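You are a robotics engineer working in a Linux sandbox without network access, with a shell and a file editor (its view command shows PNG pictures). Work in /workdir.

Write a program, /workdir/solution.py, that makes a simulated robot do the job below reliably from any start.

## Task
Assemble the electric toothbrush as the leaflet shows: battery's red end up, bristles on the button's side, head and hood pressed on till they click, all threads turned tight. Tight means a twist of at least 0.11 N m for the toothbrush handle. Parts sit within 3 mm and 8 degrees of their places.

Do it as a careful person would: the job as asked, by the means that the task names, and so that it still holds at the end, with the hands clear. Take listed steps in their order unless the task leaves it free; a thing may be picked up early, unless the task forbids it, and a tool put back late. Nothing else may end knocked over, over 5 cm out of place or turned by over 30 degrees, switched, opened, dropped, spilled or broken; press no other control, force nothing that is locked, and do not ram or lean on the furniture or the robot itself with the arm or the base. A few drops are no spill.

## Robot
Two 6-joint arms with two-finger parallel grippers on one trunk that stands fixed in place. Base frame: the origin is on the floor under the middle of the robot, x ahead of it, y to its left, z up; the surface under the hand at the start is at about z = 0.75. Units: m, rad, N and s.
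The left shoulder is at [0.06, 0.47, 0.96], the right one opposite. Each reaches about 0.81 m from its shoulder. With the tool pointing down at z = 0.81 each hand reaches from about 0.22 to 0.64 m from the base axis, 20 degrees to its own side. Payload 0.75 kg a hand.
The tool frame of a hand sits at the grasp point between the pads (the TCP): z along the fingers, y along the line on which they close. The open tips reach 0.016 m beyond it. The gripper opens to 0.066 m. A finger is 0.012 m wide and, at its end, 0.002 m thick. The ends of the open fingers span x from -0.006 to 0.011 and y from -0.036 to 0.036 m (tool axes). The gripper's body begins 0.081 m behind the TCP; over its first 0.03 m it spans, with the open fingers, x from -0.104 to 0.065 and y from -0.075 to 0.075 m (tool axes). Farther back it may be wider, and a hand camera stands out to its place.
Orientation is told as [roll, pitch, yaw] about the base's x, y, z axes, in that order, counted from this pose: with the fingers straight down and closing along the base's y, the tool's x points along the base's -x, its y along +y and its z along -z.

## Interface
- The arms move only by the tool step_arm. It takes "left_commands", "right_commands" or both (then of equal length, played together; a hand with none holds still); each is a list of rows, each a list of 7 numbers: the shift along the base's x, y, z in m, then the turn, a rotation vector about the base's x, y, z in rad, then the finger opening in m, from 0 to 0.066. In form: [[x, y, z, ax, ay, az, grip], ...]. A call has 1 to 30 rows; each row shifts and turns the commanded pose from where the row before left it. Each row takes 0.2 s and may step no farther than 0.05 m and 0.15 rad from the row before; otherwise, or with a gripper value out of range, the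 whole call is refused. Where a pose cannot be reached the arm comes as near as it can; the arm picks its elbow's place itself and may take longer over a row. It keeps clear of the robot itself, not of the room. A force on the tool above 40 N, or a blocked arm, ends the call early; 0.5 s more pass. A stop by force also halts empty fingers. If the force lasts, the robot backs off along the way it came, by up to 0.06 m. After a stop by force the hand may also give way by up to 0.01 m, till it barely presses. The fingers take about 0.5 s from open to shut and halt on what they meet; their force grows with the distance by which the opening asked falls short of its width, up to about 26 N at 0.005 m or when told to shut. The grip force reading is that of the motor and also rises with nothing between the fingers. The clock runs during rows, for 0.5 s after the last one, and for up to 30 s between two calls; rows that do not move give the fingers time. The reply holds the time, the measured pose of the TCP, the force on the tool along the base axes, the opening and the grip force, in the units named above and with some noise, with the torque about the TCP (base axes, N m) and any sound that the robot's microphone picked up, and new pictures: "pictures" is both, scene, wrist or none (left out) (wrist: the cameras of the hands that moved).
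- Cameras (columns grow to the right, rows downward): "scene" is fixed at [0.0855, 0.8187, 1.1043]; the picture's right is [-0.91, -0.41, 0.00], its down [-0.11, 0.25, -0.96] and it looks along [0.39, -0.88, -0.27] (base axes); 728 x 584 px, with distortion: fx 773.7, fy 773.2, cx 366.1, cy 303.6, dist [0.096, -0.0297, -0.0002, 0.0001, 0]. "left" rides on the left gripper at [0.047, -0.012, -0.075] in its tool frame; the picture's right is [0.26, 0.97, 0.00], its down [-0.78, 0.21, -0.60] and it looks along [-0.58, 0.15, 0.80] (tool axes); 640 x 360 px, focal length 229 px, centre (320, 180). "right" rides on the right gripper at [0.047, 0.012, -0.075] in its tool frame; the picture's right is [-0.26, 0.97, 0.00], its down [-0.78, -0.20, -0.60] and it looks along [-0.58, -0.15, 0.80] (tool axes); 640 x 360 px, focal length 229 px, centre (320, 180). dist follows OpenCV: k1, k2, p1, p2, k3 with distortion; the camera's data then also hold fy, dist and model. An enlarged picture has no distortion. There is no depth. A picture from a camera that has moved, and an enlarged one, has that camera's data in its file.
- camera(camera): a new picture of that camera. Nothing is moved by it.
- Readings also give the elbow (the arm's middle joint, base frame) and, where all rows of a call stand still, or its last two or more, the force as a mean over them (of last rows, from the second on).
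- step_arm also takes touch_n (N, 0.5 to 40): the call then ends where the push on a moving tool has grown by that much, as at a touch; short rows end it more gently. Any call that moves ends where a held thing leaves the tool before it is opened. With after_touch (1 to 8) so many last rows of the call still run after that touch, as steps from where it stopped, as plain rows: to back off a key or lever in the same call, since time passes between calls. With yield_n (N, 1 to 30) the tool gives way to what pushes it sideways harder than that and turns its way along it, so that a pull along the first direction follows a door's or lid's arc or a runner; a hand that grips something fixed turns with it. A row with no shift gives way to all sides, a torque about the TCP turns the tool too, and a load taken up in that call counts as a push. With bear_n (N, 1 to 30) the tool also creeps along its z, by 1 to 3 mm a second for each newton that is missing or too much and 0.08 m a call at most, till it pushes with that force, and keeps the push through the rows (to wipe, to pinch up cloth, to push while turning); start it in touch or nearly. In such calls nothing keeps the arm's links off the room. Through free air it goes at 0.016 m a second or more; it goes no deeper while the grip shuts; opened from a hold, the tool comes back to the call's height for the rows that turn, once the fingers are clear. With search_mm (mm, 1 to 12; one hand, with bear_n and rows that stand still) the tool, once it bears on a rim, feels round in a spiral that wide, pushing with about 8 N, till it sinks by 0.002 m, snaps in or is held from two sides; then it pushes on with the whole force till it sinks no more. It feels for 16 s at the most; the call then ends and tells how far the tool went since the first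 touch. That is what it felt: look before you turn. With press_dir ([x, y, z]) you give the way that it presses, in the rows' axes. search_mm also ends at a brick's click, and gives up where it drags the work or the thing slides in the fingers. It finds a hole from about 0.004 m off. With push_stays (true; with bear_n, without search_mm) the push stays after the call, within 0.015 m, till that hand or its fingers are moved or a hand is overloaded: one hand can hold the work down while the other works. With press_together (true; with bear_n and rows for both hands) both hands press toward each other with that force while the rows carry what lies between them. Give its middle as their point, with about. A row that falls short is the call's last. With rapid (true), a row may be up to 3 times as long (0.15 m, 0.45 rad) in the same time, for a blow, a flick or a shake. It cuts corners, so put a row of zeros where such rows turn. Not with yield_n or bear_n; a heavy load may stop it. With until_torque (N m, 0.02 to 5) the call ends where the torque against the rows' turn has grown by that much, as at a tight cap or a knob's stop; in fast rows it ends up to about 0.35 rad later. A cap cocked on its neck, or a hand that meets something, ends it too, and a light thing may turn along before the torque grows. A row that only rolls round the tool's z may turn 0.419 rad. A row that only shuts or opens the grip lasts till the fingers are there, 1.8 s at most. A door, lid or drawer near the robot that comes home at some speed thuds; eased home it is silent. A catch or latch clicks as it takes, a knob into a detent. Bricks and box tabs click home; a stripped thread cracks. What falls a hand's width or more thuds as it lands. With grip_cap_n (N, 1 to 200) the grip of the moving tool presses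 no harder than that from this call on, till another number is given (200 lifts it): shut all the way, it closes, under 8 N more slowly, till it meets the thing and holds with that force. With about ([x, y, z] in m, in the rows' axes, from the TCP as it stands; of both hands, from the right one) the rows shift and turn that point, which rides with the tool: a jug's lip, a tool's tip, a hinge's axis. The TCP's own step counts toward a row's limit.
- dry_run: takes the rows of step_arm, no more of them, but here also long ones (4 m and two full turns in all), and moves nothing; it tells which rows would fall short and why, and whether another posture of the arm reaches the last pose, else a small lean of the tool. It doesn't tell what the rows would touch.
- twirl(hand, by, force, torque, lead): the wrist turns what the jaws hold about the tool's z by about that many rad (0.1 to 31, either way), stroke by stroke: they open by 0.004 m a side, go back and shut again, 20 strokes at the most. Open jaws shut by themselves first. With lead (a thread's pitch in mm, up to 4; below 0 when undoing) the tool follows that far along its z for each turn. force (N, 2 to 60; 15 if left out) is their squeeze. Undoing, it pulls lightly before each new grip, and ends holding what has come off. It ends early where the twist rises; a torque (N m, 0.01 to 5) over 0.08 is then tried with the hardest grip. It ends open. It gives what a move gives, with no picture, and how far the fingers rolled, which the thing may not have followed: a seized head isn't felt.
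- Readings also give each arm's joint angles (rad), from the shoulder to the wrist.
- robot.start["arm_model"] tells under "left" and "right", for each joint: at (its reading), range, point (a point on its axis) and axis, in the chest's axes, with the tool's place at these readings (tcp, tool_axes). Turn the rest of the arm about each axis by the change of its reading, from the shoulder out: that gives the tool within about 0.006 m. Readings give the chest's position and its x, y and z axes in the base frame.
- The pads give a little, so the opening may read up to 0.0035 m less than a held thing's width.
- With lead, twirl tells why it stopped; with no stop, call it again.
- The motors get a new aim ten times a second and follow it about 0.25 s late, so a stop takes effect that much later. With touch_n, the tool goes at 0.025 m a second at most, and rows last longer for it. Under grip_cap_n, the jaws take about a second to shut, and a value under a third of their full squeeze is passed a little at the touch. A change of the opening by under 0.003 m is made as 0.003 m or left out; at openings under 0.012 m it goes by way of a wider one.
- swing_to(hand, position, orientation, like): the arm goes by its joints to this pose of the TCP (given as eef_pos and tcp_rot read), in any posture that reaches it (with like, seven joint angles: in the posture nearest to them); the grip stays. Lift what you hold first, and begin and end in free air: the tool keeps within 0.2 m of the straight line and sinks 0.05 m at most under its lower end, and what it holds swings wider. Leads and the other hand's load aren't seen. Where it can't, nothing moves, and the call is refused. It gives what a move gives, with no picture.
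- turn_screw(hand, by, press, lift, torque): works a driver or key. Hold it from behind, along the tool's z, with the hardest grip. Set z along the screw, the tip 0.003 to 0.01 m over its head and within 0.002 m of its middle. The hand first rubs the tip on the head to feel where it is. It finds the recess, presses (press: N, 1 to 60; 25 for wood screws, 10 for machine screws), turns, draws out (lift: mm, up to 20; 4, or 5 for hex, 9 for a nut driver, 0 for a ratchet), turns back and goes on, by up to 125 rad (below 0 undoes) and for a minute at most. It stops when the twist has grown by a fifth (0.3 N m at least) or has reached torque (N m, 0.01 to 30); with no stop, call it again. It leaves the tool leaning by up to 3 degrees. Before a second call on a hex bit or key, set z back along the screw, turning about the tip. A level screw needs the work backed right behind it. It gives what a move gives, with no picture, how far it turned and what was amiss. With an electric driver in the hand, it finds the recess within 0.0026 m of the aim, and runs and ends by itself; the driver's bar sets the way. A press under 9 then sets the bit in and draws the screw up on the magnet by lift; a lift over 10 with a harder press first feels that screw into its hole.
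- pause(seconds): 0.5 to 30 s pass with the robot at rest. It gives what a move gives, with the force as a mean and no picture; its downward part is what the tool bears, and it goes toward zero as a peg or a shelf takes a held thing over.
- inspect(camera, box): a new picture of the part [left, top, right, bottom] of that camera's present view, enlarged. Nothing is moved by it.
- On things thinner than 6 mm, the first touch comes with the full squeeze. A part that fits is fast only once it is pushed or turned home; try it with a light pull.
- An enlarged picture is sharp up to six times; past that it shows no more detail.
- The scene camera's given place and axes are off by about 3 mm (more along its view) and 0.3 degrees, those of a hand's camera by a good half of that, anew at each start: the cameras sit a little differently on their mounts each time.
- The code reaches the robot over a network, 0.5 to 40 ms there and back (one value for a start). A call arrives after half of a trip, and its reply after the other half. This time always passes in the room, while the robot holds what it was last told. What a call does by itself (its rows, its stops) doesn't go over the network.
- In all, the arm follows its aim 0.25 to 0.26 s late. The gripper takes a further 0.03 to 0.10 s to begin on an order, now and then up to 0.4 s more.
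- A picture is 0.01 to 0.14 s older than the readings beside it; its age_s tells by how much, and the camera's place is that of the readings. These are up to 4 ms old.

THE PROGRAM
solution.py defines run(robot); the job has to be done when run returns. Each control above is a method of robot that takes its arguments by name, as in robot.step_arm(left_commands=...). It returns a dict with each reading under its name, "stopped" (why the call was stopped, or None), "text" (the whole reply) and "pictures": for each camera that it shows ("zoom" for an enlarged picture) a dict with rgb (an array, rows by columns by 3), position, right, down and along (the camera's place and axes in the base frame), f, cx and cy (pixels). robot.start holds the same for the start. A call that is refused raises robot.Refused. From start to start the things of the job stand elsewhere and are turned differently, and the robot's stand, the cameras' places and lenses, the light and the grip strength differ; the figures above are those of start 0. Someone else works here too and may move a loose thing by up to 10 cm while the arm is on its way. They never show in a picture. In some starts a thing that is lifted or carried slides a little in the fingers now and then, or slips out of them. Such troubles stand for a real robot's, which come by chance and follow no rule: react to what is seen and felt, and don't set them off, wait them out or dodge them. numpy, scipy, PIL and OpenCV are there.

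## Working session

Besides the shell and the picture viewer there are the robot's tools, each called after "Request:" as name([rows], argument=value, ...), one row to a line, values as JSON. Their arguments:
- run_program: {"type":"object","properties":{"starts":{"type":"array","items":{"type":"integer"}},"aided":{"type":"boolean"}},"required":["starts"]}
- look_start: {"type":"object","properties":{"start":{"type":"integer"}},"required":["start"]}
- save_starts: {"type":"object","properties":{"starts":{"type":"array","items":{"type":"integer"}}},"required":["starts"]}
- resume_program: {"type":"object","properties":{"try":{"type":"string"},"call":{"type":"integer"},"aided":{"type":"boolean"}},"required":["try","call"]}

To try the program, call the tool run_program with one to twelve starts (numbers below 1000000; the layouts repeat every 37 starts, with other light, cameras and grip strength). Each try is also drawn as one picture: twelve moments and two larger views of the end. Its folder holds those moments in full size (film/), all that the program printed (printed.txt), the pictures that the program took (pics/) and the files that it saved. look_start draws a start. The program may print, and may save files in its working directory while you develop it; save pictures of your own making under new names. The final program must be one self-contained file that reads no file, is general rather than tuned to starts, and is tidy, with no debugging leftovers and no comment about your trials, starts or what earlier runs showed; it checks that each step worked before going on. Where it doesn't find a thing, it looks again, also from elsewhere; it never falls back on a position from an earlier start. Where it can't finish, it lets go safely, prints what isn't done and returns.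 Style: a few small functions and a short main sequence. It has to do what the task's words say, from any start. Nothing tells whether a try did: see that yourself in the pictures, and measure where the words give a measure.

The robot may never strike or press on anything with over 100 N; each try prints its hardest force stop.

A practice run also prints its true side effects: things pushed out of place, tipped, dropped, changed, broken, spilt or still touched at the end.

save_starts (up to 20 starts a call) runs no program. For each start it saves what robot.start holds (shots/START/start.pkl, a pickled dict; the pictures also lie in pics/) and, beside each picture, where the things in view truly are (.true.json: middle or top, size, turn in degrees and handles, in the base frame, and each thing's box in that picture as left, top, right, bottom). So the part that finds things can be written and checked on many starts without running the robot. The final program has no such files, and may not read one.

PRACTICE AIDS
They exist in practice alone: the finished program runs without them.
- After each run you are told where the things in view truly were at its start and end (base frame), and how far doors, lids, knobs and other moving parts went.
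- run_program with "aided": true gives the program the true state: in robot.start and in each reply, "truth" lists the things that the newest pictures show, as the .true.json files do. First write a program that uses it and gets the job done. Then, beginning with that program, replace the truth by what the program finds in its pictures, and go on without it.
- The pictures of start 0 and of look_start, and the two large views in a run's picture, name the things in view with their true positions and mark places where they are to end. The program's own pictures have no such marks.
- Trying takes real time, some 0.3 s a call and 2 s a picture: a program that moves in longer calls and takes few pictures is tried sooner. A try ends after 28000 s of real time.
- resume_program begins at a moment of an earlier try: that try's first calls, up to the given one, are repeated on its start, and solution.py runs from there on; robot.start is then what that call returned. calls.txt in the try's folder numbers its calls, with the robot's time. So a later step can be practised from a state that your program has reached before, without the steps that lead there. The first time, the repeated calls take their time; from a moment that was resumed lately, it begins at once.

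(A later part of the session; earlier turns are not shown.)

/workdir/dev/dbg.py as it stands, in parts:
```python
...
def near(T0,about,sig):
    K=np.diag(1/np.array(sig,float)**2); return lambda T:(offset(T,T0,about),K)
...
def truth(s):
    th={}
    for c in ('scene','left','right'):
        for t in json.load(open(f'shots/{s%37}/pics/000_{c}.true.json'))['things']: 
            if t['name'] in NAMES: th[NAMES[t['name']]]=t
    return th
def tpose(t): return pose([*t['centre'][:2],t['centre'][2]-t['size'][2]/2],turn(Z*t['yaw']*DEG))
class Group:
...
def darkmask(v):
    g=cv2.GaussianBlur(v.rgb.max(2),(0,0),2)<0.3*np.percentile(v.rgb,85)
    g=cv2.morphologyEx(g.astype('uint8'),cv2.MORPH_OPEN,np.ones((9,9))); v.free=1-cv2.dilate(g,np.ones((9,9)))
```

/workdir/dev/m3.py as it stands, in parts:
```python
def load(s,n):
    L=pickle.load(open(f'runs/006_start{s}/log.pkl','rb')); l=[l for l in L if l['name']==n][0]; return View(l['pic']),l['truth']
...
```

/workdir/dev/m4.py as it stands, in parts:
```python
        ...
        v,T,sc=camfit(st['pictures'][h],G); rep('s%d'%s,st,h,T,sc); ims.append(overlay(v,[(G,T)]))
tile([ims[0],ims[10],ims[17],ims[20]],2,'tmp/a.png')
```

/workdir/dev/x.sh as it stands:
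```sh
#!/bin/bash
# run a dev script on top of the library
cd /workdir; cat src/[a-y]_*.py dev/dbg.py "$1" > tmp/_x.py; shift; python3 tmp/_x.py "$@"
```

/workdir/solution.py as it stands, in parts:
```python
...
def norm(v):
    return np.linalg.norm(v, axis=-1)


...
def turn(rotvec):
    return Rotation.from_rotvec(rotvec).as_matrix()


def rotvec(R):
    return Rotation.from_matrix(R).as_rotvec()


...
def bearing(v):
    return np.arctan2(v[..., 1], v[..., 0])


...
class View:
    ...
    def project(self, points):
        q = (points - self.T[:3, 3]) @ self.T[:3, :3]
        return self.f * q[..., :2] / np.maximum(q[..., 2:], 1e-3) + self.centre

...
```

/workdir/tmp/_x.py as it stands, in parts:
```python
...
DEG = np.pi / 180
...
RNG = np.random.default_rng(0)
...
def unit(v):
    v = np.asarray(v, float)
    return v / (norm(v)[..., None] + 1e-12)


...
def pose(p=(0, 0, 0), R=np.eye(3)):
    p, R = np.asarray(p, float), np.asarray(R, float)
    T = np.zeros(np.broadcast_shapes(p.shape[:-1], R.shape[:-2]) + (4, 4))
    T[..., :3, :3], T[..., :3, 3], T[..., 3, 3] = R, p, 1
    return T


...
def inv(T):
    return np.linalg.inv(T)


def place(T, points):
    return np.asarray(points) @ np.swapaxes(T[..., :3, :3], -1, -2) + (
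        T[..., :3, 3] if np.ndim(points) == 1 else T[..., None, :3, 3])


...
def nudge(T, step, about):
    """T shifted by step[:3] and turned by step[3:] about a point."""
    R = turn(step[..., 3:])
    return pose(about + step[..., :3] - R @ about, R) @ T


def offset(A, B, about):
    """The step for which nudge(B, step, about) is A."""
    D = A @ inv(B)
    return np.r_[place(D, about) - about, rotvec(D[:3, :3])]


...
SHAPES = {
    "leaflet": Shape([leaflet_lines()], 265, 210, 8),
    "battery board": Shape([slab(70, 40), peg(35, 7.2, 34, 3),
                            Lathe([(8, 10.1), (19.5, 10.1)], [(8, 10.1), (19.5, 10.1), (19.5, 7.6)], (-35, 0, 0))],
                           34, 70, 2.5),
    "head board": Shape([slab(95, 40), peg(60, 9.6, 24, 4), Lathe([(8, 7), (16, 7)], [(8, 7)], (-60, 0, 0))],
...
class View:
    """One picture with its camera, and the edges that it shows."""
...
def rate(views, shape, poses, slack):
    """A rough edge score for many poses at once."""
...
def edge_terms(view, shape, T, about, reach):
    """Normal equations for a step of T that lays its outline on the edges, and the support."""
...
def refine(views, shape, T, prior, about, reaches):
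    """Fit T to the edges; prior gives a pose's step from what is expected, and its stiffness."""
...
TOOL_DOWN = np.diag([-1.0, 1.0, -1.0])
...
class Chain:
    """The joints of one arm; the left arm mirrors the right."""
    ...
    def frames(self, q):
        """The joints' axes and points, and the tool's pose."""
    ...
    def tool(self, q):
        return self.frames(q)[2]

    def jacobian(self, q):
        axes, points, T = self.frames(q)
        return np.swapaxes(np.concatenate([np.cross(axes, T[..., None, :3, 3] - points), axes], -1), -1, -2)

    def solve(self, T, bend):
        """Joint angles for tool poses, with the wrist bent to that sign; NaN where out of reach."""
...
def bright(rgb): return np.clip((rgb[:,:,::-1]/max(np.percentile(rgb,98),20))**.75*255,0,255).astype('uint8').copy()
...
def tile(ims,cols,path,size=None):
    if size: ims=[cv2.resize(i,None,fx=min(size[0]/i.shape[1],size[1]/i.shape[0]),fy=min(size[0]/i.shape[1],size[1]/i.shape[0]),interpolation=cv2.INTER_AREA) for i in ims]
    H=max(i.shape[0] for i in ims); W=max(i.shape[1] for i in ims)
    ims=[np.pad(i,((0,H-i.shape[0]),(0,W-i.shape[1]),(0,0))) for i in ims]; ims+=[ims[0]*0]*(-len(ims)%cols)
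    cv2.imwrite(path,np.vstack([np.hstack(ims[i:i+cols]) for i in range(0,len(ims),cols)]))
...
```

```bash
cd /workdir; cat >> dev/dbg.py <<'E'
read=lambda r,h: pose(r[h+'_eef_pos'],Rotation.from_euler('xyz',r[h+'_tcp_rot']).as_matrix()@TOOL_DOWN)
def camfit(v,G,sig=np.r_[[.006]*3,[.04]*3],n=2500):
    c=v.T[:3,3].copy(); C=nudge(np.eye(4),RNG.normal(size=(n,6))*sig,c); s=rate([v],G,C,6)
    T,sc=max((refine([v],G,C[i],near(np.eye(4),c,sig*2),c,(8,6,5,4,3,2,2,2)) for i in np.argsort(-s)[:8]),key=lambda r:r[1])
    v.T=inv(T)@v.T; return sc
def bundle(views,things,reaches=(4,3,3,2.5,2,2,2,2)):
    ab=np.array([.42,.1,.78]); nv=len(views); N=6*(nv+len(things)); T0=[t[1].copy() for t in things]
    for w in reaches:
        H=np.eye(N)*1e2; g=np.zeros(N)
        for j,t in enumerate(things):
            b=slice(6*(nv+j),6*(nv+j)+6); p=t[1][:3,3]; A=np.eye(6); A[:3,3:]=np.cross(np.eye(3),p-ab).T
            K=np.diag(1/np.array([5e-4,5e-4,1e-4,3e-4,3e-4,.01])**2); H[b,b]+=A.T@K@A; g[b]-=A.T@K@offset(t[1],T0[j],p)
            for i,v in enumerate(views):
                a=slice(6*i,6*i+6); h,gg,_,_=edge_terms(v,t[0],t[1],ab,w); H[a,a]+=h;H[b,b]+=h;H[a,b]-=h;H[b,a]-=h;g[b]+=gg;g[a]-=gg
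        d=np.linalg.solve(H,g).reshape(-1,6)
        for i,v in enumerate(views): v.T=nudge(v.T,d[i],ab)
        for j,t in enumerate(things): t[1]=nudge(t[1],d[nv+j],ab)
    return np.linalg.inv(H)
E
cat > dev/m5.py <<'E'
s=int(sys.argv[1]); np.set_printoptions(precision=1,linewidth=220)
LOG,P=pickle.load(open(f'runs/007_start{s}/log.pkl','rb')); th=truth(s)
things=[[SHAPES[n],tpose(th[n])] for n in('leaflet','battery board','head board','foot')]; G=Group(things)
V=[View(p['pic']) for p in P]; T0=[v.T.copy() for v in V]; sc=[]
for v in V[1:]: darkmask(v); sc.append(camfit(v,G))
Cov=bundle(V,things)
for v in V[1:]: camfit(v,G,np.r_[[.002]*3,[.008]*3],300)
Cov=bundle(V,things); out=[]; print(s,[offset(t[1],tpose(th[n]),t[1][:3,3])[[0,1,5]]*[1e3,1e3,57] for t,n in zip(things,('leaflet','battery board','head board','foot'))])
for i,(v,p) in enumerate(zip(V,P)):
    if i==0: print('scene',offset(v.T,T0[0],v.T[:3,3])*[1e3,1e3,1e3,57,57,57]); continue
    H=read(p['state'],'left'); Ht=v.T@inv(T0[i])@H; o=offset(Ht,H,H[:3,3]); l=offset(inv(H)@Ht,np.eye(4),np.zeros(3)); sup=refine([v],G,np.eye(4),near(np.eye(4),Z,[1e-6]*6),Z,(2,))[1]
    q=np.array(p['state']['left_joint angles'])[[0,1,3,4,5,6]]; sd=np.sqrt(np.diag(Cov)[6*i+3:6*i+6]).max()/DEG
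    if s!=4: print('%2d %.2f %.2f'%(i,sup,sd),'base',o[:3]*1e3,o[3:]/DEG,'tool',l[:3]*1e3,l[3:]/DEG,np.array2string(q,precision=2)); 
    out.append((q,H,Ht,sup,sd))
pickle.dump(out,open(f'tmp/cal{s}.pkl','wb'))
E
cat src/[a-y]_*.py dev/dbg.py dev/m5.py > tmp/_m5.py; (OMP_NUM_THREADS=1 python3 tmp/_m5.py 3 > tmp/o3; OMP_NUM_THREADS=1 python3 tmp/_m5.py 4 > tmp/o4) & OMP_NUM_THREADS=1 python3 tmp/_m5.py 7 > tmp/o7; wait; cat tmp/o3 tmp/o7 tmp/o4
```

```text
3 [array([-0.7,  0.1, -0.5]), array([0.1, 0.6, 0.2]), array([ 0. , -1.1,  0.3]), array([ 0.7,  0.4, -0. ])]
scene [ 0.3  4.4 -7.7 -0.3 -0.8 -0.4]
 1 0.50 0.24 base [-0.6  1.7  3.8] [-3.4  3.2  1.1] tool [ 1.6  0.7 -3.8] [ 4.6 -0.2 -1.1] [ 0.79  0.32  1.57  0.01  1.25 -0.01]
 2 0.52 0.33 base [-0.6 -0.8  5.4] [-3.1  3.3  1.3] tool [-1.1 -0.1 -5.4] [ 0.4 -4.5 -1.2] [ 0.79  0.34  1.56  0.01  1.28 -1.5 ]
 3 0.41 0.78 base [-2.8  1.5  3.7] [-3.9  3.1  1.3] tool [-3.3 -0.3 -3.6] [-4.9 -1.2 -1.2] [ 0.79  0.34  1.55 -0.01  1.28 -2.79]
 4 0.52 0.31 base [-0.6 -0.5  5.2] [-3.2  3.3  1.3] tool [-0.8 -0.2 -5.2] [ 0.3 -4.6 -1.2] [ 0.79  0.34  1.55  0.01  1.28 -1.52]
 5 0.52 0.22 base [-0.5  1.3  3.7] [-3.3  3.2  1.2] tool [ 1.3  0.5 -3.7] [ 4.6 -0.2 -1.1] [ 0.79  0.34  1.58  0.01  1.24 -0.01]
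 6 0.50 0.25 base [-1.9  2.7  4. ] [-3.7  3.4  1.3] tool [-0.4  3.4 -3.9] [ 0.6  5.  -1.2] [ 0.8   0.34  1.58 -0.01  1.24  1.5 ]
 7 0.35 0.94 base [-2.2 -0.   4.8] [-3.3  3.5  1.1] tool [-1.1  1.9 -4.8] [-4.6  1.5 -0.9] [ 0.8   0.34  1.56 -0.02  1.27  2.81]
 8 0.52 0.25 base [-2.2  2.6  4. ] [-3.6  3.4  1.3] tool [-0.1  3.4 -4. ] [ 0.5  5.  -1.2] [ 0.8   0.34  1.58 -0.01  1.25  1.51]
 9 0.52 0.22 base [-0.6  1.5  3.5] [-3.4  3.2  1.2] tool [ 1.5  0.6 -3.5] [ 4.6 -0.2 -1.1] [ 0.79  0.33  1.58  0.01  1.24 -0.01]
10 0.52 0.23 base [-0.6  1.4  3.3] [-3.3  3.1  1.2] tool [ 1.4  0.5 -3.3] [ 4.6 -0.2 -1.1] [ 0.79  0.33  1.58  0.01  1.24 -0.01]
11 0.51 0.23 base [-0.6  1.5  3.4] [-3.4  3.1  1.2] tool [ 1.5  0.6 -3.4] [ 4.6 -0.2 -1.1] [ 0.78  0.32  1.59  0.01  1.24 -0.01]
12 0.50 0.29 base [ 0.9 -0.8  1.6] [-3.3  2.5  1.6] tool [-1.1 -0.2 -1.6] [ 4.1  0.4 -1.6] [ 0.55  0.11  1.9   0.01  1.15 -0.01]
13 0.53 0.21 base [-2.5  1.   4. ] [-2.8  3.5  1.5] tool [ 2.3 -1.5 -4. ] [ 4.5 -0.2 -1.5] [ 0.93  0.16  1.81  0.02  1.17 -0.02]
14 0.49 0.25 base [ 1.5 -0.2  7.4] [-2.3  4.2  1.1] tool [-1.7  1.  -7.2] [ 4.6  0.5 -1.5] [ 0.95  0.57  1.18  0.01  1.29 -0.01]
15 0.50 0.23 base [2.  0.3 4.8] [-3.1  3.9  0.2] tool [-1.1  1.6 -4.8] [ 4.9  0.5 -0.1] [ 0.79  0.28  1.33  0.01  1.54 -0.01]
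16 0.56 0.30 base [-2.   0.2  4.2] [-3.3  3.9  1.1] tool [ 2.6 -1.5 -3.6] [ 5.2 -0.1  0.4] [ 0.88  0.4   1.47  0.01  1.56 -0.01]
17 0.50 0.18 base [ 0.1  7.1 -0.4] [-2.5  4.4  2. ] tool [-1.2  6.9  1.1] [ 0.7  4.8 -2.3] [ 0.96  0.25  1.77 -0.44  1.01  1.37]
18 0.50 0.18 base [ 4.6 -0.4  8.8] [-2.7  2.4  2.1] tool [-4.5  4.2 -7.8] [ 1.9 -2.4 -3. ] [ 0.67  0.18  1.86  0.37  0.86 -0.94]
19 0.51 0.15 base [4.8 3.5 4. ] [-2.8  3.1  1.7] tool [-2.3  5.8 -3.5] [ 3.2  0.1 -3.1] [ 0.78  0.12  1.94  0.04  0.69 -0.04]
20 0.46 0.14 base [8.7 7.  6.8] [-1.5  2.4  3. ] tool [-5.1 11.1 -4.6] [-0.1  0.4 -4.1] [ 0.84  0.17  2.15  0.43  0.04 -0.45]
21 0.45 0.14 base [8.3 6.2 7.8] [-1.7  2.6  3.3] tool [-6.1 10.3 -5. ] [-0.2  0.4 -4.5] [ 0.84  0.18  2.15  0.47  0.03 -0.48]
22 0.44 0.14 base [8.1 5.9 8.2] [-1.7  2.6  3.3] tool [-6.4 10.  -5.1] [-0.2  0.5 -4.5] [ 0.84  0.18  2.16  0.49  0.02 -0.5 ]
23 0.45 0.14 base [8.1 6.  8.1] [-1.7  2.6  3.4] tool [-6.4 10.  -5.1] [-0.2  0.5 -4.5] [ 0.84  0.18  2.16  0.49  0.02 -0.5 ]
24 0.45 0.14 base [8.3 6.  7.8] [-1.7  2.5  3.3] tool [-6.2 10.2 -4.9] [-0.2  0.4 -4.5] [ 0.84  0.18  2.16  0.5   0.02 -0.5 ]
25 0.46 0.14 base [8.4 6.1 7.8] [-1.6  2.6  3.3] tool [-6.2 10.3 -4.9] [-0.2  0.4 -4.5] [ 0.84  0.18  2.16  0.5   0.02 -0.51]
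26 0.54 0.31 base [-1.9  1.5  3. ] [-4.   3.6  1.1] tool [ 3.5 -0.2 -1.4] [ 5.2 -0.3  1.6] [ 0.78  0.72  1.1  -0.02  1.83 -0.01]
7 [array([-1.2,  0.8, -0.5]), array([ 0.7,  1.1, -0.2]), array([-0.1, -2. , -0.4]), array([ 0.7,  0.1, -0. ])]
scene [ 5.4  4.   9.1  0.2  0.7 -0.2]
 1 0.44 0.25 base [1.9 4.3 6.5] [-1.7  4.1  6.4] tool [ 1.1  4.5 -6.5] [ 3.9  2.2 -6.4] [ 0.64  0.23  1.71  0.01  1.2  -0.01]
 2 0.41 0.33 base [3.6 5.  7.9] [-1.7  4.   6.4] tool [ 6.   0.2 -7.9] [ 2.4 -3.7 -6.4] [ 0.64  0.24  1.71  0.01  1.22 -1.5 ]
 3 0.38 0.93 base [1.9 4.3 6. ] [-2.   3.2  6.4] tool [ 0.3 -4.8 -6. ] [-3.1 -2.5 -6.3] [ 0.65  0.25  1.69 -0.    1.24 -2.79]
 4 0.42 0.32 base [3.5 5.3 7.6] [-1.7  4.   6.4] tool [ 6.3 -0.2 -7.6] [ 2.3 -3.8 -6.3] [ 0.65  0.25  1.7   0.01  1.22 -1.52]
 5 0.45 0.25 base [0.2 5.  7.1] [-2.   3.7  6.5] tool [ 3.   4.  -7.1] [ 3.9  1.7 -6.5] [ 0.64  0.25  1.72  0.01  1.19 -0.02]
 6 0.41 0.35 base [0.8 4.4 8.2] [-2.4  3.8  6.4] tool [-4.   2.5 -8.1] [-1.3  4.5 -6.3] [ 0.66  0.24  1.72 -0.01  1.2   1.51]
 7 0.28 0.99 base [0.1 2.7 6.1] [-1.8  3.   6.3] tool [-2.4 -1.6 -6. ] [-3.7 -0.1 -6.1] [ 0.66  0.24  1.7  -0.01  1.22  2.8 ]
 8 0.42 0.36 base [0.8 5.  8.2] [-2.6  3.9  6.3] tool [-4.5  2.8 -8.1] [-1.3  4.6 -6.2] [ 0.66  0.24  1.71 -0.02  1.21  1.51]
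 9 0.45 0.25 base [0.1 5.2 6.8] [-2.   3.6  6.5] tool [ 3.1  4.2 -6.8] [ 3.9  1.7 -6.5] [0.65 0.24 1.72 0.01 1.19 0.  ]
10 0.43 0.26 base [0.5 5.4 7. ] [-2.   3.7  6.5] tool [ 2.9  4.5 -7. ] [ 3.9  1.7 -6.5] [ 0.65  0.24  1.72  0.01  1.2  -0.01]
11 0.44 0.25 base [0.  5.3 7. ] [-2.   3.7  6.5] tool [ 3.2  4.2 -7. ] [ 3.9  1.7 -6.5] [ 0.64  0.23  1.73  0.01  1.19 -0.01]
12 0.38 0.34 base [2.1 2.9 5.9] [-2.5  3.4  6.6] tool [-0.8  3.4 -6. ] [ 3.6  2.2 -6.6] [ 0.37  0.06  1.96  0.01  1.13 -0.01]
13 0.42 0.29 base [-1.7  4.5  7.2] [-1.3  3.6  6.9] tool [ 4.5  1.9 -7.2] [ 3.5  1.5 -6.9] [ 0.78  0.06  1.97  0.01  1.13 -0.01]
14 0.40 0.26 base [1.9 6.6 7.6] [-1.7  4.8  6.3] tool [ 2.9  5.7 -7.9] [ 4.1  1.9 -6.7] [ 0.84  0.42  1.44  0.01  1.19 -0.01]
15 0.41 0.22 base [2.7 3.7 6.7] [-1.9  4.1  5.4] tool [ 0.2  4.5 -6.7] [ 4.   2.  -5.4] [ 0.64  0.18  1.46  0.01  1.51 -0.01]
16 0.40 0.41 base [1.  3.4 9.9] [-0.8  3.3  6.3] tool [ 4.3  3.1 -9.1] [ 4.5  1.9 -5.3] [ 0.72  0.29  1.64  0.01  1.5  -0.01]
17 0.37 0.27 base [-1.6  7.5  1.7] [-2.6  2.9  7.2] tool [-1.6  7.6 -1. ] [-1.5  3.7 -7.1] [ 0.83  0.16  1.9  -0.45  0.99  1.41]
18 0.37 0.18 base [3.9 6.2 8.7] [-2.6  5.   6.1] tool [  1.    5.3 -10. ] [ 2.9 -1.2 -7.8] [ 0.52  0.09  1.99  0.38  0.83 -0.96]
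19 0.33 0.12 base [-13.1  10.3  -1. ] [-3.9 -0.8  6.1] tool [15.8  0.2 -5.4] [ 0.1 -3.1 -6.6] [ 0.65  0.04  2.06  0.02  0.66 -0.02]
20 0.39 0.12 base [ 2.5 10.   3.9] [-3.5  5.1  5.7] tool [ 0.7  9.2 -6.1] [ 0.4  1.6 -8.3] [ 0.71  0.09  2.27  0.24  0.02 -0.25]
21 0.30 0.21 base [ 9.2 16.7 -3.4] [-3.5  4.6  6.3] tool [ 5.  18.6 -1.7] [-2.3  1.1 -8.1] [ 0.72  0.1   2.43 -0.   -0.4   0.01]
22 0.28 0.29 base [12.2 20.6 -6.7] [-3.6  4.2  5.3] tool [ 7.3 23.6 -2.4] [-3.6  0.7 -6.7] [ 0.72  0.24  2.52  0.   -0.91  0.01]
23 0.29 0.19 base [ 5.8 22.  -9.2] [-5.   3.   4.5] tool [ 8.2 22.6  5.1] [-1.5  2.  -7. ] [ 1.02  0.24  2.36  1.15 -0.79 -0.58]
24 0.20 0.33 base [11.9 12.   1.7] [-0.3  3.2  7.9] tool [ 1.4 15.3 -7.2] [-5.7  0.6 -6.3] [ 0.41  0.23  2.35 -1.16 -0.79  0.6 ]
25 0.30 0.26 base [ 7.4 15.8 -6. ] [-3.8  4.3  5.9] tool [ 7.5 16.8 -0.9] [-1.9  0.7 -8. ] [ 0.72 -0.    2.39 -0.01 -0.25  0.01]
26 0.41 0.37 base [2.7 3.3 8.2] [-1.   3.5  6.1] tool [ 2.1  4.5 -7.9] [ 4.5  2.3 -5. ] [ 0.64  0.38  1.48 -0.02  1.57  0.01]
4 [array([-1.1,  0.6, -0.3]), array([0.6, 0.7, 0. ]), array([ 0. , -1.7, -0.3]), array([0.5, 0.4, 0. ])]
scene [ 1.4 -2.6 -0.8  0.4  0.1  0.2]
```

```bash
cd /workdir; cat > dev/t.py <<'E'
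from scipy.optimize import least_squares
np.set_printoptions(precision=1,linewidth=220)
C=Chain([.06,.47,.96],-1)
def load(q):
    ax,pt,T=C.frames(q); pts=[(pt[1]+pt[2])/2,(pt[2]+pt[3])/2,place(T,[-.02,0,-.125])]; m=[.8,.9,.9]
    return np.array([sum(mm*np.cross(p-pt[j],-9.8*Z)@ax[j] for k,(p,mm) in enumerate(zip(pts,m)) if k>=[0,0,1,2,2,2][j]) for j in range(6)])
for s in (3,7,4):
    D=[d for d in pickle.load(open(f'tmp/cal{s}.pkl','rb')) if d[3]>{3:.44,7:.36,4:.42}[s] and d[4]<.5]
    Q=[C.solve(d[1],np.sign(d[0][4])) for d in D]; G=[load(q) for q in Q]
    for name,sig in [('offsets',[1e-6]*6+[.1]*6+[1e-6]*6+[1e-6]*6),('+base',[.01]*3+[.01]*3+[.1]*6+[1e-6]*6+[1e-6]*6),('+flex',[.005]*3+[.005]*3+[.1]*6+[.01]*6+[1e-6]*6),('+cam',[.005]*3+[.005]*3+[.1]*6+[.01]*6+[.002]*3+[.003]*3),('bigbase',[.05]*3+[.05]*3+[.1]*6+[.01]*6+[.002]*3+[.003]*3)]:
        sig=np.array(sig)
        def res(x):
            x=x*sig; return np.array([offset(d[2],nudge(C.tool(q+x[6:12]+x[12:18]*g),x[:6],C.shoulder)@nudge(np.eye(4),x[18:],np.zeros(3)),d[1][:3,3]) for d,q,g in zip(D,Q,G)])
        r=least_squares(lambda x:np.r_[(res(x)/([.0007]*3+[.003]*3)).ravel(),x],np.zeros(24),loss='soft_l1'); x=r.x*sig; e=res(r.x)
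        print(s,len(D),name.ljust(8),'rms',np.sqrt((e**2).mean(0))*([1e3]*3+[57]*3),'base',x[:6]*([1e3]*3+[57]*3),'off',x[6:12]/DEG,'flex',x[12:18]/DEG,'cam',x[18:]*([1e3]*3+[57]*3))
E
dev/x.sh dev/t.py
```

```text
3 24 offsets  rms [1.7 1.7 2.7 0.4 0.5 0.2] base [ 0.  0. -0. -0.  0.  0.] off [-1.9 -0.3 -0.5  4.6  1.1 -2. ] flex [-0.  0.  0.  0.  0.  0.] cam [-0.  0.  0.  0.  0.  0.]
3 24 +base    rms [0.8 1.6 1.7 0.3 0.2 0.2] base [-3.2  4.7  8.6 -0.1  1.8  0. ] off [-1.5  0.  -1.1  3.5 -0.  -1.3] flex [ 0. -0.  0.  0. -0.  0.] cam [-0.  0.  0. -0.  0. -0.]
3 24 +flex    rms [1.  1.7 1.3 0.2 0.2 0.2] base [-4.4  5.4 11.9 -0.2  2.   0. ] off [-1.4  1.1 -4.2  3.3 -0.5 -1.3] flex [ 0.  -0.1  0.8  0.2  0.2 -0. ] cam [-0.  0.  0. -0.  0. -0.]
3 24 +cam     rms [1.  0.8 0.8 0.2 0.2 0.2] base [-1.3  1.9 13.2 -0.4  2.   0. ] off [-1.4 -0.8 -0.4  3.2 -0.7 -1.2] flex [ 0.  -0.   0.2  0.7  1.   0. ] cam [-1.8  1.   5.7 -0.1  0.1  0. ]
3 24 bigbase  rms [0.9 0.8 0.9 0.2 0.2 0.2] base [-1.9  1.9 14.4 -0.4  2.2  0.3] off [-1.2 -0.6 -0.5  3.1 -0.8 -1.2] flex [-0.  -0.   0.2  0.6  0.9 -0. ] cam [-1.7  1.   5.8 -0.1  0.1  0. ]
7 18 offsets  rms [2.9 1.5 1.  0.4 0.2 0.3] base [ 0.  0.  0. -0.  0.  0.] off [-2.5  0.2 -1.6  4.   3.3  2.7] flex [-0. -0.  0.  0.  0.  0.] cam [ 0.  0. -0.  0.  0. -0.]
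7 18 +base    rms [1.7 0.9 0.8 0.3 0.2 0.1] base [ 5.   4.  11.2 -0.5  0.9  0. ] off [-1.2  0.3 -0.1  3.1  1.2  4.1] flex [-0. -0.  0.  0.  0.  0.] cam [ 0. -0. -0.  0.  0. -0.]
7 18 +flex    rms [1.7 0.7 0.6 0.2 0.2 0.2] base [ 4.3  5.2 11.9 -0.7  0.5  0. ] off [-1.2  1.6 -1.4  3.3  1.1  4.1] flex [-0.  -0.1  0.3  0.9  0.1  0. ] cam [ 0. -0. -0.  0. -0. -0.]
7 18 +cam     rms [1.3 0.8 0.6 0.2 0.2 0.1] base [ 4.3  4.1  7.  -0.6  0.7  0. ] off [-1.3  1.1 -1.5  3.1  1.3  4. ] flex [-0.  -0.1  0.3  0.3 -0.3  0. ] cam [ 0.7  0.  -4.3  0.1  0.  -0. ]
7 18 bigbase  rms [1.2 0.7 0.7 0.2 0.2 0.1] base [ 4.3  3.9  8.1 -0.7  0.9  0.3] off [-1.   1.  -1.3  3.   1.2  4.1] flex [-0.  -0.   0.3  0.3 -0.3  0. ] cam [ 0.8  0.  -3.9  0.1  0.  -0. ]
4 24 offsets  rms [3.4 1.8 1.9 0.3 0.9 0.2] base [ 0. -0.  0. -0.  0.  0.] off [ 0.7  0.8 -1.5 -2.5  2.7 -3.2] flex [-0. -0. -0.  0.  0.  0.] cam [-0. -0. -0.  0.  0.  0.]
4 24 +base    rms [2.  1.5 1.  0.3 0.2 0.2] base [ 8.1 -5.6  4.1  0.1  1.3 -0. ] off [ 0.8 -1.3  0.6 -2.9  2.1 -2.9] flex [-0. -0. -0.  0.  0. -0.] cam [ 0. -0. -0.  0.  0.  0.]
4 24 +flex    rms [2.1 1.3 1.  0.2 0.2 0.2] base [ 7.  -4.1  4.5 -0.3  0.6 -0. ] off [ 0.8  0.1  0.1 -2.9  2.1 -2.9] flex [ 0.  -0.   0.   1.1  0.4  0. ] cam [ 0. -0. -0.  0.  0. -0.]
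4 24 +cam     rms [1.7 1.  1.2 0.2 0.2 0.2] base [ 7.9 -2.7  4.  -0.2  0.7 -0. ] off [ 0.8 -0.2  0.2 -2.9  2.1 -2.9] flex [ 0.  -0.  -0.1  0.4  0.2  0. ] cam [ 1.1 -2.1 -0.1  0.   0.2  0. ]
4 24 bigbase  rms [1.7 1.  1.2 0.2 0.2 0.2] base [ 8.  -3.4  4.1  0.1  1.1 -0.1] off [ 0.6 -0.8  0.4 -2.9  2.1 -3. ] flex [-0.  -0.  -0.1  0.3  0.2  0. ] cam [ 1.1 -2.1 -0.   0.   0.2  0. ]
```

```bash
cd /workdir; cat > dev/e4.py <<'E'
import pickle
def run(robot):
    LOG=[]; PICS=[]; rng=np.random.default_rng(1)
    st={'r':robot.start}; foot=np.array([t for t in robot.start['truth'] if t['name']=='toothbrush foot'][0]['centre'])
    CH={h:Chain([.06,-.47*m,.96],m) for h,m in(('left',-1),('right',1))}
    read=lambda r,h: pose(r[h+'_eef_pos'],Rotation.from_euler('xyz',r[h+'_tcp_rot']).as_matrix()@TOOL_DOWN)
    cmd={h:CH[h].solve(read(robot.start,h),1) for h in CH}
    slim=lambda r:{k:v for k,v in r.items() if k not in('pictures','truth','text')}
    def note(tag,h,r):
        st['r']=r; LOG.append((tag,h,cmd[h].copy(),slim(r))); x=[l for l in r['text'].split('\n') if not l.startswith(('left_','right_','chest','time','left joints','right joints'))]
        if x: print(tag,x)
    def swing(h,q,tag='swing'):
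        T=CH[h].tool(q)
        try: r=robot.swing_to(hand=h,position=T[:3,3].tolist(),orientation=Rotation.from_matrix(T[:3,:3]@TOOL_DOWN).as_euler('xyz').tolist(),like=np.insert(q,2,0).tolist())
        except robot.Refused as e: print('refused',tag,q.round(2),e); return
        cmd[h]=q.copy(); note(tag,h,r)
    def go(h,q,grip=0.066,tag='',**k):
        a,b=CH[h].tool(cmd[h]),CH[h].tool(q); n=int(max(norm(a[:3,3]-b[:3,3])/.03,np.abs(q-cmd[h]).max()/.08,norm(rotvec(a[:3,:3].T@b[:3,:3]))/.1))+1
        Ts=CH[h].tool(np.linspace(cmd[h],q,n+1)); rows=[[*offset(B,A,A[:3,3]).tolist(),grip] for A,B in zip(Ts,Ts[1:])]
        r=robot.step_arm(**{h+'_commands':rows},**k); cmd[h]=q.copy(); note(tag,h,r)
    def pause(h,s): note('pause',h,robot.pause(seconds=s))
    def pic(c,box=None):
        r=robot.inspect(camera=c,box=box) if box else robot.camera(camera=c)
        PICS.append(dict(cam=c,pic=r['pictures']['zoom' if box else c],state=slim(st['r'])))
    def T(p,az,tilt,roll): return pose(p,turn(Z*az)@turn(-Y*tilt)@TOOL_DOWN@turn(Z*roll))
    swing('right',np.array([0.3,-0.2,1.6,0,1.5,0.3]))
    h='left'; C=CH[h]; sc=View(robot.start['pictures']['scene'])
    p=foot+[-0.07,0.06,0.09]; az=bearing(p-C.shoulder); va=bearing(p-sc.T[:3,3])
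    for a in (va,va+np.pi/2,va+np.pi):
        swing(h,C.solve(T(p,a,0,0),1)); u,v=sc.project(p+[0,0,.08]); pic('scene',[int(u-170),int(max(0,v-150)),int(u+170),int(v+150)]); pic(h)
    q0=C.solve(T(p,az,0,0),1); swing(h,q0)
    for g in (.04,.02,0.0):
        go(h,q0,g,'grip'); pause(h,1); pic(h); pic(h,[240,80,400,170])
    for k in [1]*6+[-1]*9+[1]*5:
        go(h,cmd[h]+k*np.array([.002,.007,-.007,.004,.005,.003]),0,tag='small'); pause(h,.5)
    for k in [1]*3: swing(h,cmd[h]+k*np.array([.002,.007,-.007,.004,.005,.003]),'swsmall')
    p=foot+[-0.07,0.0,0.0]; p[2]=.79
    swing(h,C.solve(T(p,az,0,0),1)); pic(h)
    for i in range(10):
        p=p-[0,0,.005]; go(h,C.solve(T(p,az,0,0),1),0,tag='press'); pause(h,.5)
    pic(h); p[2]=.9; go(h,C.solve(T(p,az,0,0),1),0,tag='up')
    for t,a,roll in [(1.4,0,0),(1.2,0,3.0),(1.0,.7,0),(0,0,0)]:
        G=T(p,az+a,t,roll); q=min((C.solve(G,b) for b in(1,-1)),key=lambda q:abs(q[3])); swing(h,q); pic(h)
    pickle.dump((LOG,PICS),open('log.pkl','wb'))
E
cat src/[a-y]_*.py dev/e4.py > solution.py
```

```text
(no output)
```

Request:
run_program(starts=[0], aided=true)

```text
start 0: the program ran to its end; ended at 89 s after 98 calls; force stops 1, the hardest at 44 N; side effects: none; picture: runs/008_start0/film.png
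truly, at the start (base frame, m): toothbrush foot middle [0.464, 0.158, 0.768], turned -78.0 degrees; toothbrush battery middle [0.513, 0.306, 0.757], turned -89.0 degrees; colour ring middle [0.433, 0.035, 0.77], turned -90.0 degrees; toothbrush handle middle [0.419, 0.353, 0.771], turned 163.0 degrees; brush head middle [0.432, -0.025, 0.79], turned -90.0 degrees; toothbrush hood middle [0.546, 0.041, 0.762], turned 170.0 degrees; brush head board middle [0.433, -0.025, 0.762], turned -90.0 degrees; battery board middle [0.446, 0.302, 0.767], turned -87.0 degrees; toothbrush leaflet middle [0.665, 0.14, 0.883], turned -90.0 degrees
truly, at the end (base frame, m): toothbrush foot middle [0.464, 0.158, 0.768], turned -78.0 degrees; toothbrush battery middle [0.513, 0.306, 0.757], turned -89.0 degrees; colour ring middle [0.433, 0.035, 0.77], turned -90.0 degrees; toothbrush handle middle [0.419, 0.353, 0.771], turned 163.0 degrees; brush head middle [0.432, -0.025, 0.79], turned -90.0 degrees; toothbrush hood middle [0.546, 0.041, 0.762], turned 170.0 degrees; battery board middle [0.446, 0.302, 0.767], turned -87.0 degrees; brush head board middle [0.433, -0.025, 0.762], turned -90.0 degrees; right desk drawer middle [0.49, 0.147, 0.649], slid to 0.0 (shut 0.0, open 0.35); toothbrush leaflet middle [0.665, 0.14, 0.883], turned -90.0 degrees
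truly, parts that move: right desk drawer slides from 0 (shut) to 350 (open) mm: 0 at the start, 0 to 0 on the way, 0 at the end
press ['stops so far: 1, the hardest at 44 N', 'stopped in row 1 (left hand): the force on the tool passed its limit at 44 N (the readings are from after the stop); the commanded pose is now the measured one']
pause ['stops so far: 1, the hardest at 44 N']
press ['stops so far: 1, the hardest at 44 N']
pause ['stops so far: 1, the hardest at 44 N']
press ['stops so far: 1, the hardest at 44 N']
pause ['stops so far: 1, the hardest at 44 N']
up ['stops so far: 1, the hardest at 44 N']
swing ['stops so far: 1, the hardest at 44 N']
swing ['stops so far: 1, the hardest at 44 N']
swing ['stops so far: 1, the hardest at 44 N']
swing ['stops so far: 1, the hardest at 44 N']
```

```bash
cd /workdir; cat > dev/t.py <<'E'
C=Chain([.06,.47,.96],-1)
np.set_printoptions(precision=1,linewidth=220,floatmode='fixed')
LOG,P=pickle.load(open(f'runs/008_start0/log.pkl','rb')); t0=0
for i,(tag,h,qc,r) in enumerate(LOG):
    if h!='left': t0=r['time_s']; continue
    qr=np.array(r[h+'_joint angles'])[[0,1,3,4,5,6]]; H=read(r,h); q=C.solve(H,np.sign(qr[4])); J=C.jacobian(q); ax,pt,_=C.frames(q)
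    F=np.array(r[h+'_force']); Jw=np.cross(ax[:3],pt[3]-pt[:3])
    if tag not in('small','press'): print(tag.ljust(5),'%4.1f'%(r['time_s']-t0),'e',(qc-q)*1e3,'F',F,'tw',Jw@F,'M*10',ax[3:]@np.array(r[h+'_moment'])*10,'z %.4f'%H[2,3], r['left_finger_gap'] if 3<i<11 else '')
    t0=r['time_s']
E
dev/x.sh dev/t.py
```

```text
swing  1.6 e [ -3.9  -5.9   2.3   3.4  -7.1 -13.0] F [ 0.5 -1.4  4.1] tw [ 0.3 -1.6 -1.2] M*10 [0.8 2.1 0.8] z 0.8561 
swing  2.0 e [-1.6 -8.0 -5.9  3.1  4.0  5.2] F [ 3.5 -3.2  1.6] tw [ 0.2 -0.2 -1.2] M*10 [-0.7  2.3 -0.4] z 0.8532 
swing  1.9 e [-2.6 -9.6 -4.3  4.0  0.0 -3.6] F [-1.3  1.7  0.2] tw [-0.2 -0.3  0.3] M*10 [ 0.6 -1.7  0.2] z 0.8529 
swing  2.8 e [-0.1 -8.7 -7.5  3.4 -0.8 -8.3] F [-3.8  3.2  0.4] tw [-0.1 -0.6  0.7] M*10 [ 0.7 -2.8  0.2] z 0.8525 0.0659
grip   1.0 e [-0.3 -9.4 -6.3  3.5 -2.3 -4.6] F [0.4 0.0 1.1] tw [-0.1 -0.4 -0.3] M*10 [-0.1  1.6 -0.0] z 0.8525 0.04
pause  1.5 e [-0.3 -9.6 -6.4  3.5 -2.0 -4.6] F [-0.5 -0.7  0.5] tw [ 0.4 -0.2 -0.1] M*10 [ 0.2  1.7 -0.0] z 0.8524 0.04
grip   1.0 e [-0.3 -9.6 -6.4  3.5 -2.0 -4.6] F [0.2 0.5 0.7] tw [-0.2 -0.3 -0.2] M*10 [-0.4  2.0  0.0] z 0.8524 0.02
pause  1.6 e [-0.7 -9.7 -6.6  3.5 -1.7 -4.9] F [0.2 0.5 1.3] tw [-0.2 -0.6 -0.3] M*10 [-0.4  2.0 -0.3] z 0.8523 0.02
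grip   0.8 e [-0.7 -8.6 -8.4  3.5  1.0 -4.9] F [ 1.0 -0.1  0.6] tw [-0.2 -0.2 -0.3] M*10 [ 0.0  2.2 -0.4] z 0.8523 0.0
pause  1.5 e [-0.7 -8.8 -8.5  3.5  1.3 -4.9] F [-0.3  0.6  0.8] tw [-0.1 -0.4 -0.1] M*10 [-0.0  1.7 -0.3] z 0.8522 0.0
pause  1.0 e [  1.5  -4.3 -13.4  -0.8   5.7   2.7] F [-4.3  3.8  0.9] tw [-0.2 -0.9  0.7] M*10 [-0.4  0.5 -0.5] z 0.8517 
pause  1.0 e [  3.0  -6.6 -10.9   2.0   2.5   3.8] F [-6.1  5.9  0.1] tw [-0.4 -0.8  1.4] M*10 [-1.1 -2.5 -0.5] z 0.8502 
pause  1.1 e [  1.7  -7.6 -11.0   3.2   2.7  -2.1] F [-5.9  4.8  0.8] tw [-0.1 -1.0  1.1] M*10 [-0.8 -2.6 -0.7] z 0.8486 
pause  1.0 e [  0.2  -2.3 -16.6   7.1   8.1  -2.5] F [-5.7  4.3  0.9] tw [ 0.0 -1.0  1.0] M*10 [-0.8 -1.4 -0.5] z 0.8482 
pause  1.0 e [  0.4  -3.3 -15.2   0.2   5.8   1.3] F [-6.1  5.1  1.3] tw [-0.1 -1.2  1.0] M*10 [-0.9 -0.8 -0.5] z 0.8470 
pause  1.0 e [  2.4  -4.7 -13.0   1.7   3.1   3.4] F [-7.5  5.3  1.3] tw [ 0.2 -1.3  1.2] M*10 [-0.6 -2.2 -0.5] z 0.8458 
pause  1.0 e [  0.3 -12.1  -5.3  -2.3  -2.2   0.3] F [-1.0  0.2  1.6] tw [ 0.2 -0.8 -0.3] M*10 [0.1 1.4 0.0] z 0.8458 
pause  1.1 e [ -1.7 -20.5   2.1   0.8  -7.3  -4.2] F [ 4.6 -4.4 -0.8] tw [ 0.3  0.9 -0.8] M*10 [0.7 2.5 0.5] z 0.8453 
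pause  1.1 e [ -3.4 -26.0  -0.1  -2.9  -2.7  -0.1] F [ 6.8 -5.7 -1.3] tw [ 0.2  1.3 -1.2] M*10 [0.8 2.8 0.3] z 0.8436 
pause  1.0 e [ -2.0 -30.5   0.1  -4.4  -4.5  -0.9] F [ 7.7 -6.1 -3.3] tw [ 0.1  2.2 -0.8] M*10 [1.1 2.3 0.7] z 0.8430 
pause  1.0 e [ -1.2 -30.2  -1.8  -4.4   0.0   3.8] F [ 6.0 -5.0 -4.7] tw [ 0.1  2.6 -0.1] M*10 [ 0.8 -2.3  0.4] z 0.8438 
pause  1.0 e [ -2.1 -34.4   3.8  -6.1  -2.4  -1.2] F [ 7.2 -6.1 -3.8] tw [ 0.2  2.4 -0.6] M*10 [ 1.2 -1.1  0.7] z 0.8446 
pause  1.1 e [ -2.9 -31.0   1.6   0.9  -6.6   0.1] F [ 7.6 -6.2 -2.4] tw [ 0.2  1.9 -1.0] M*10 [1.2 2.3 1.0] z 0.8467 
pause  1.0 e [ -0.2 -30.2  -1.2  -4.1  -4.6   4.3] F [ 7.6 -6.0 -3.1] tw [ 0.1  2.1 -0.9] M*10 [-0.5  2.6  0.0] z 0.8475 
pause  1.0 e [ -2.1 -28.6  -1.9  -1.0  -0.3   0.5] F [ 7.2 -5.3 -2.6] tw [-0.0  1.9 -0.9] M*10 [0.7 1.4 0.2] z 0.8491 
pause  1.0 e [  0.4 -21.6  -8.5  -1.8   4.2   3.7] F [ 3.5 -3.0 -3.4] tw [0.1 1.8 0.1] M*10 [-0.9 -1.6 -0.6] z 0.8492 
pause  1.1 e [  1.8 -14.1 -13.3   2.1   1.4  -0.8] F [-4.3  2.8 -1.8] tw [0.1 0.3 1.3] M*10 [-0.4 -1.2 -0.3] z 0.8500 
pause  1.1 e [  0.1  -7.0 -11.6   0.0  -2.4   0.7] F [-3.6  3.3  1.5] tw [-0.2 -1.1  0.4] M*10 [0.8 2.0 0.2] z 0.8522 
pause  1.0 e [  1.4  -5.4 -13.1  -4.3   2.5   7.4] F [-6.5  4.9  0.4] tw [ 0.0 -0.9  1.2] M*10 [-0.5 -2.6  0.2] z 0.8513 
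pause  1.0 e [  1.3  -3.1 -16.4   4.1   7.5  -4.0] F [-5.9  5.0  0.3] tw [-0.2 -0.8  1.2] M*10 [ 0.4 -2.4  0.1] z 0.8503 
swsmall  0.8 e [  2.0  -4.1 -14.9   3.3   4.1   0.2] F [-7.1  5.9  0.7] tw [-0.2 -1.1  1.3] M*10 [-1.0 -2.5 -0.5] z 0.8491 
swsmall  0.7 e [  1.0  -5.6 -12.5   4.8   1.2   1.5] F [-6.7  5.6  0.4] tw [-0.2 -0.9  1.3] M*10 [-0.9 -2.1 -0.4] z 0.8479 
swsmall  0.8 e [  3.8  -2.0 -17.0   0.3   5.3   2.7] F [-5.3  3.9  1.4] tw [ 0.1 -1.2  0.7] M*10 [-0.8  0.3 -0.7] z 0.8471 
swing  0.9 e [  0.0  -4.1 -13.5  -5.6  -6.1   4.1] F [-5.3  6.6  2.6] tw [-0.5 -1.4  1.0] M*10 [1.1 2.2 0.5] z 0.7850 
pause  1.1 e [-0.0 -5.3 -9.0 -2.8 -6.5  2.3] F [-5.1  3.4  3.6] tw [ 0.5 -1.8  0.3] M*10 [ 0.3  2.3 -0.0] z 0.7805 
pause  1.1 e [ 0.6 -5.8 -7.3 -4.8 -3.7  5.2] F [-3.5  3.3  3.3] tw [-0.0 -1.6  0.2] M*10 [0.4 2.4 0.0] z 0.7757 
pause  1.0 e [ 0.2 -4.5 -7.3 -4.7 -3.9  4.9] F [-1.9  1.8  4.1] tw [-0.0 -1.9 -0.4] M*10 [0.6 2.5 0.4] z 0.7713 
pause  1.0 e [ 0.5 -5.8 -5.6 -4.7 -4.3  5.2] F [-2.8  2.5  3.2] tw [ 0.0 -1.5  0.0] M*10 [0.4 2.5 0.1] z 0.7661 
pause  1.0 e [  0.2   3.4  -4.3  -2.2 -15.0   3.3] F [-6.0  6.0 14.6] tw [-0.1 -6.7 -1.6] M*10 [0.7 1.2 0.4] z 0.7656 
pause  1.1 e [  0.3  14.9  -5.8  -1.9 -23.0   2.2] F [-9.9  9.2 24.4] tw [  0.0 -11.2  -2.9] M*10 [-0.1  2.7 -0.1] z 0.7655 
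pause  1.1 e [  0.5  25.5  -5.6  -1.9 -33.8   2.3] F [-15.2  12.2  34.6] tw [  0.7 -15.9  -4.0] M*10 [ 0.2  4.4 -0.2] z 0.7654 
pause  1.1 e [ -1.7  37.9  -6.4  -1.7 -43.5   0.0] F [-1.6  0.6  1.1] tw [ 0.3 -0.5  0.1] M*10 [ 0.3 -1.2  0.1] z 0.7659 
pause  1.0 e [ -1.6  49.4  -8.0  -1.4 -51.4  -0.1] F [-3.2  1.5  7.9] tw [ 0.5 -3.6 -1.1] M*10 [0.5 1.9 0.4] z 0.7658 
pause  1.0 e [ -1.5  60.5  -8.6  -1.4 -61.8   0.1] F [-5.3  3.8 17.7] tw [ 0.4 -8.1 -2.7] M*10 [0.3 3.7 0.3] z 0.7657 
up     1.8 e [ -0.7  -8.4  30.3  -1.9 -58.0   0.6] F [ 0.5 -1.4 -5.8] tw [0.3 2.9 1.5] M*10 [ 0.2 -2.0 -0.1] z 0.9048 
swing  3.3 e [ -0.6 -22.5   3.0  -5.1 -10.5   2.9] F [ 4.7 -4.9 -5.9] tw [-0.0  1.3 -1.4] M*10 [-0.7  2.8 -0.3] z 0.8885 
swing  4.5 e [   -3.9    -3.9     2.9  3131.5 -1427.1 -3132.8] F [ 0.0 -1.8  4.8] tw [ 0.3 -1.3 -1.0] M*10 [ 0.8 -2.7  0.5] z 0.8977 
swing  2.5 e [  1.2  -4.1 -15.0   6.5   5.0  -0.8] F [-2.5  4.5  2.6] tw [ 0.1 -1.2  0.6] M*10 [-1.0  1.1 -0.5] z 0.8943 
swing  2.3 e [ -1.3  -6.1 -14.1   3.5   3.8  -2.9] F [-7.5  6.5 -0.3] tw [ 0.2 -1.2  1.2] M*10 [-1.0 -2.4 -0.3] z 0.8933 
```

```bash
cd /workdir; cat > dev/t.py <<'E'
LOG,P=pickle.load(open(f'runs/008_start0/log.pkl','rb'))
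for l in LOG[-4:]: print(l[2],l[3]['left_joint angles'])
ims=[]
for i in (0,2,4):
    v=View(P[i]['pic']); H=read(P[i]['state'],'left'); d=unit(H[:3,3]-v.T[:3,3])@H[:3,:3]; print('view dir in tool',d)
    ax=0 if abs(d[1])>abs(d[0]) else 1
    u,w=np.meshgrid(np.arange(-.125,.125,.0004),np.arange(-.23,.03,.0004)); Q=u[...,None]*np.eye(3)[ax]+w[...,None]*Z
    uv=v.project(place(H,Q.reshape(-1,3))).reshape(*u.shape,2).astype(np.float32); im=cv2.remap(v.rgb,uv,None,cv2.INTER_CUBIC); im=np.clip((im[:,:,::-1]/120.)**.6*255,0,255).astype('uint8').copy()
    for a in range(-120,121,20):
        x=int((a+125)/.4); cv2.line(im,(x,0),(x,700),(0,200,255) if a else (0,0,255),1); cv2.putText(im,'xy'[ax]+str(a),(x+1,12),0,.38,(0,255,0))
    for a in range(-220,21,20):
        y=int((a+230)/.4); cv2.line(im,(0,y),(700,y),(0,200,255) if a else (0,0,255),1); cv2.putText(im,str(a),(1,y-2),0,.4,(0,255,0))
    ims.append(im)
tile(ims,3,'tmp/a.png')
tile([bright(P[i]['pic']['rgb']) for i in (6,8,10,7,9,11)],3,'tmp/b.png')
E
dev/x.sh dev/t.py
```

```text
[ 0.83   0.373  2.438  0.206 -1.075 -0.067] [0.833, 0.394, 0.0, 2.435, 0.215, -1.065, -0.072]
[ 0.823  0.245  2.403  0.252 -0.717 -3.127] [0.826, 0.25, 0.0, 2.4, -2.882, 0.712, 0.005]
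[ 1.093  0.331  2.046 -1.41   0.89   2.194] [1.091, 0.335, 0.0, 2.061, -1.415, 0.885, 2.192]
[ 0.751  0.424  1.52  -0.     1.198  0.105] [0.752, 0.431, 0.0, 1.534, -0.003, 1.196, 0.108]
view dir in tool [-0.942 -0.008  0.335]
view dir in tool [-0.007 -0.94   0.34 ]
view dir in tool [ 0.942 -0.     0.337]
```

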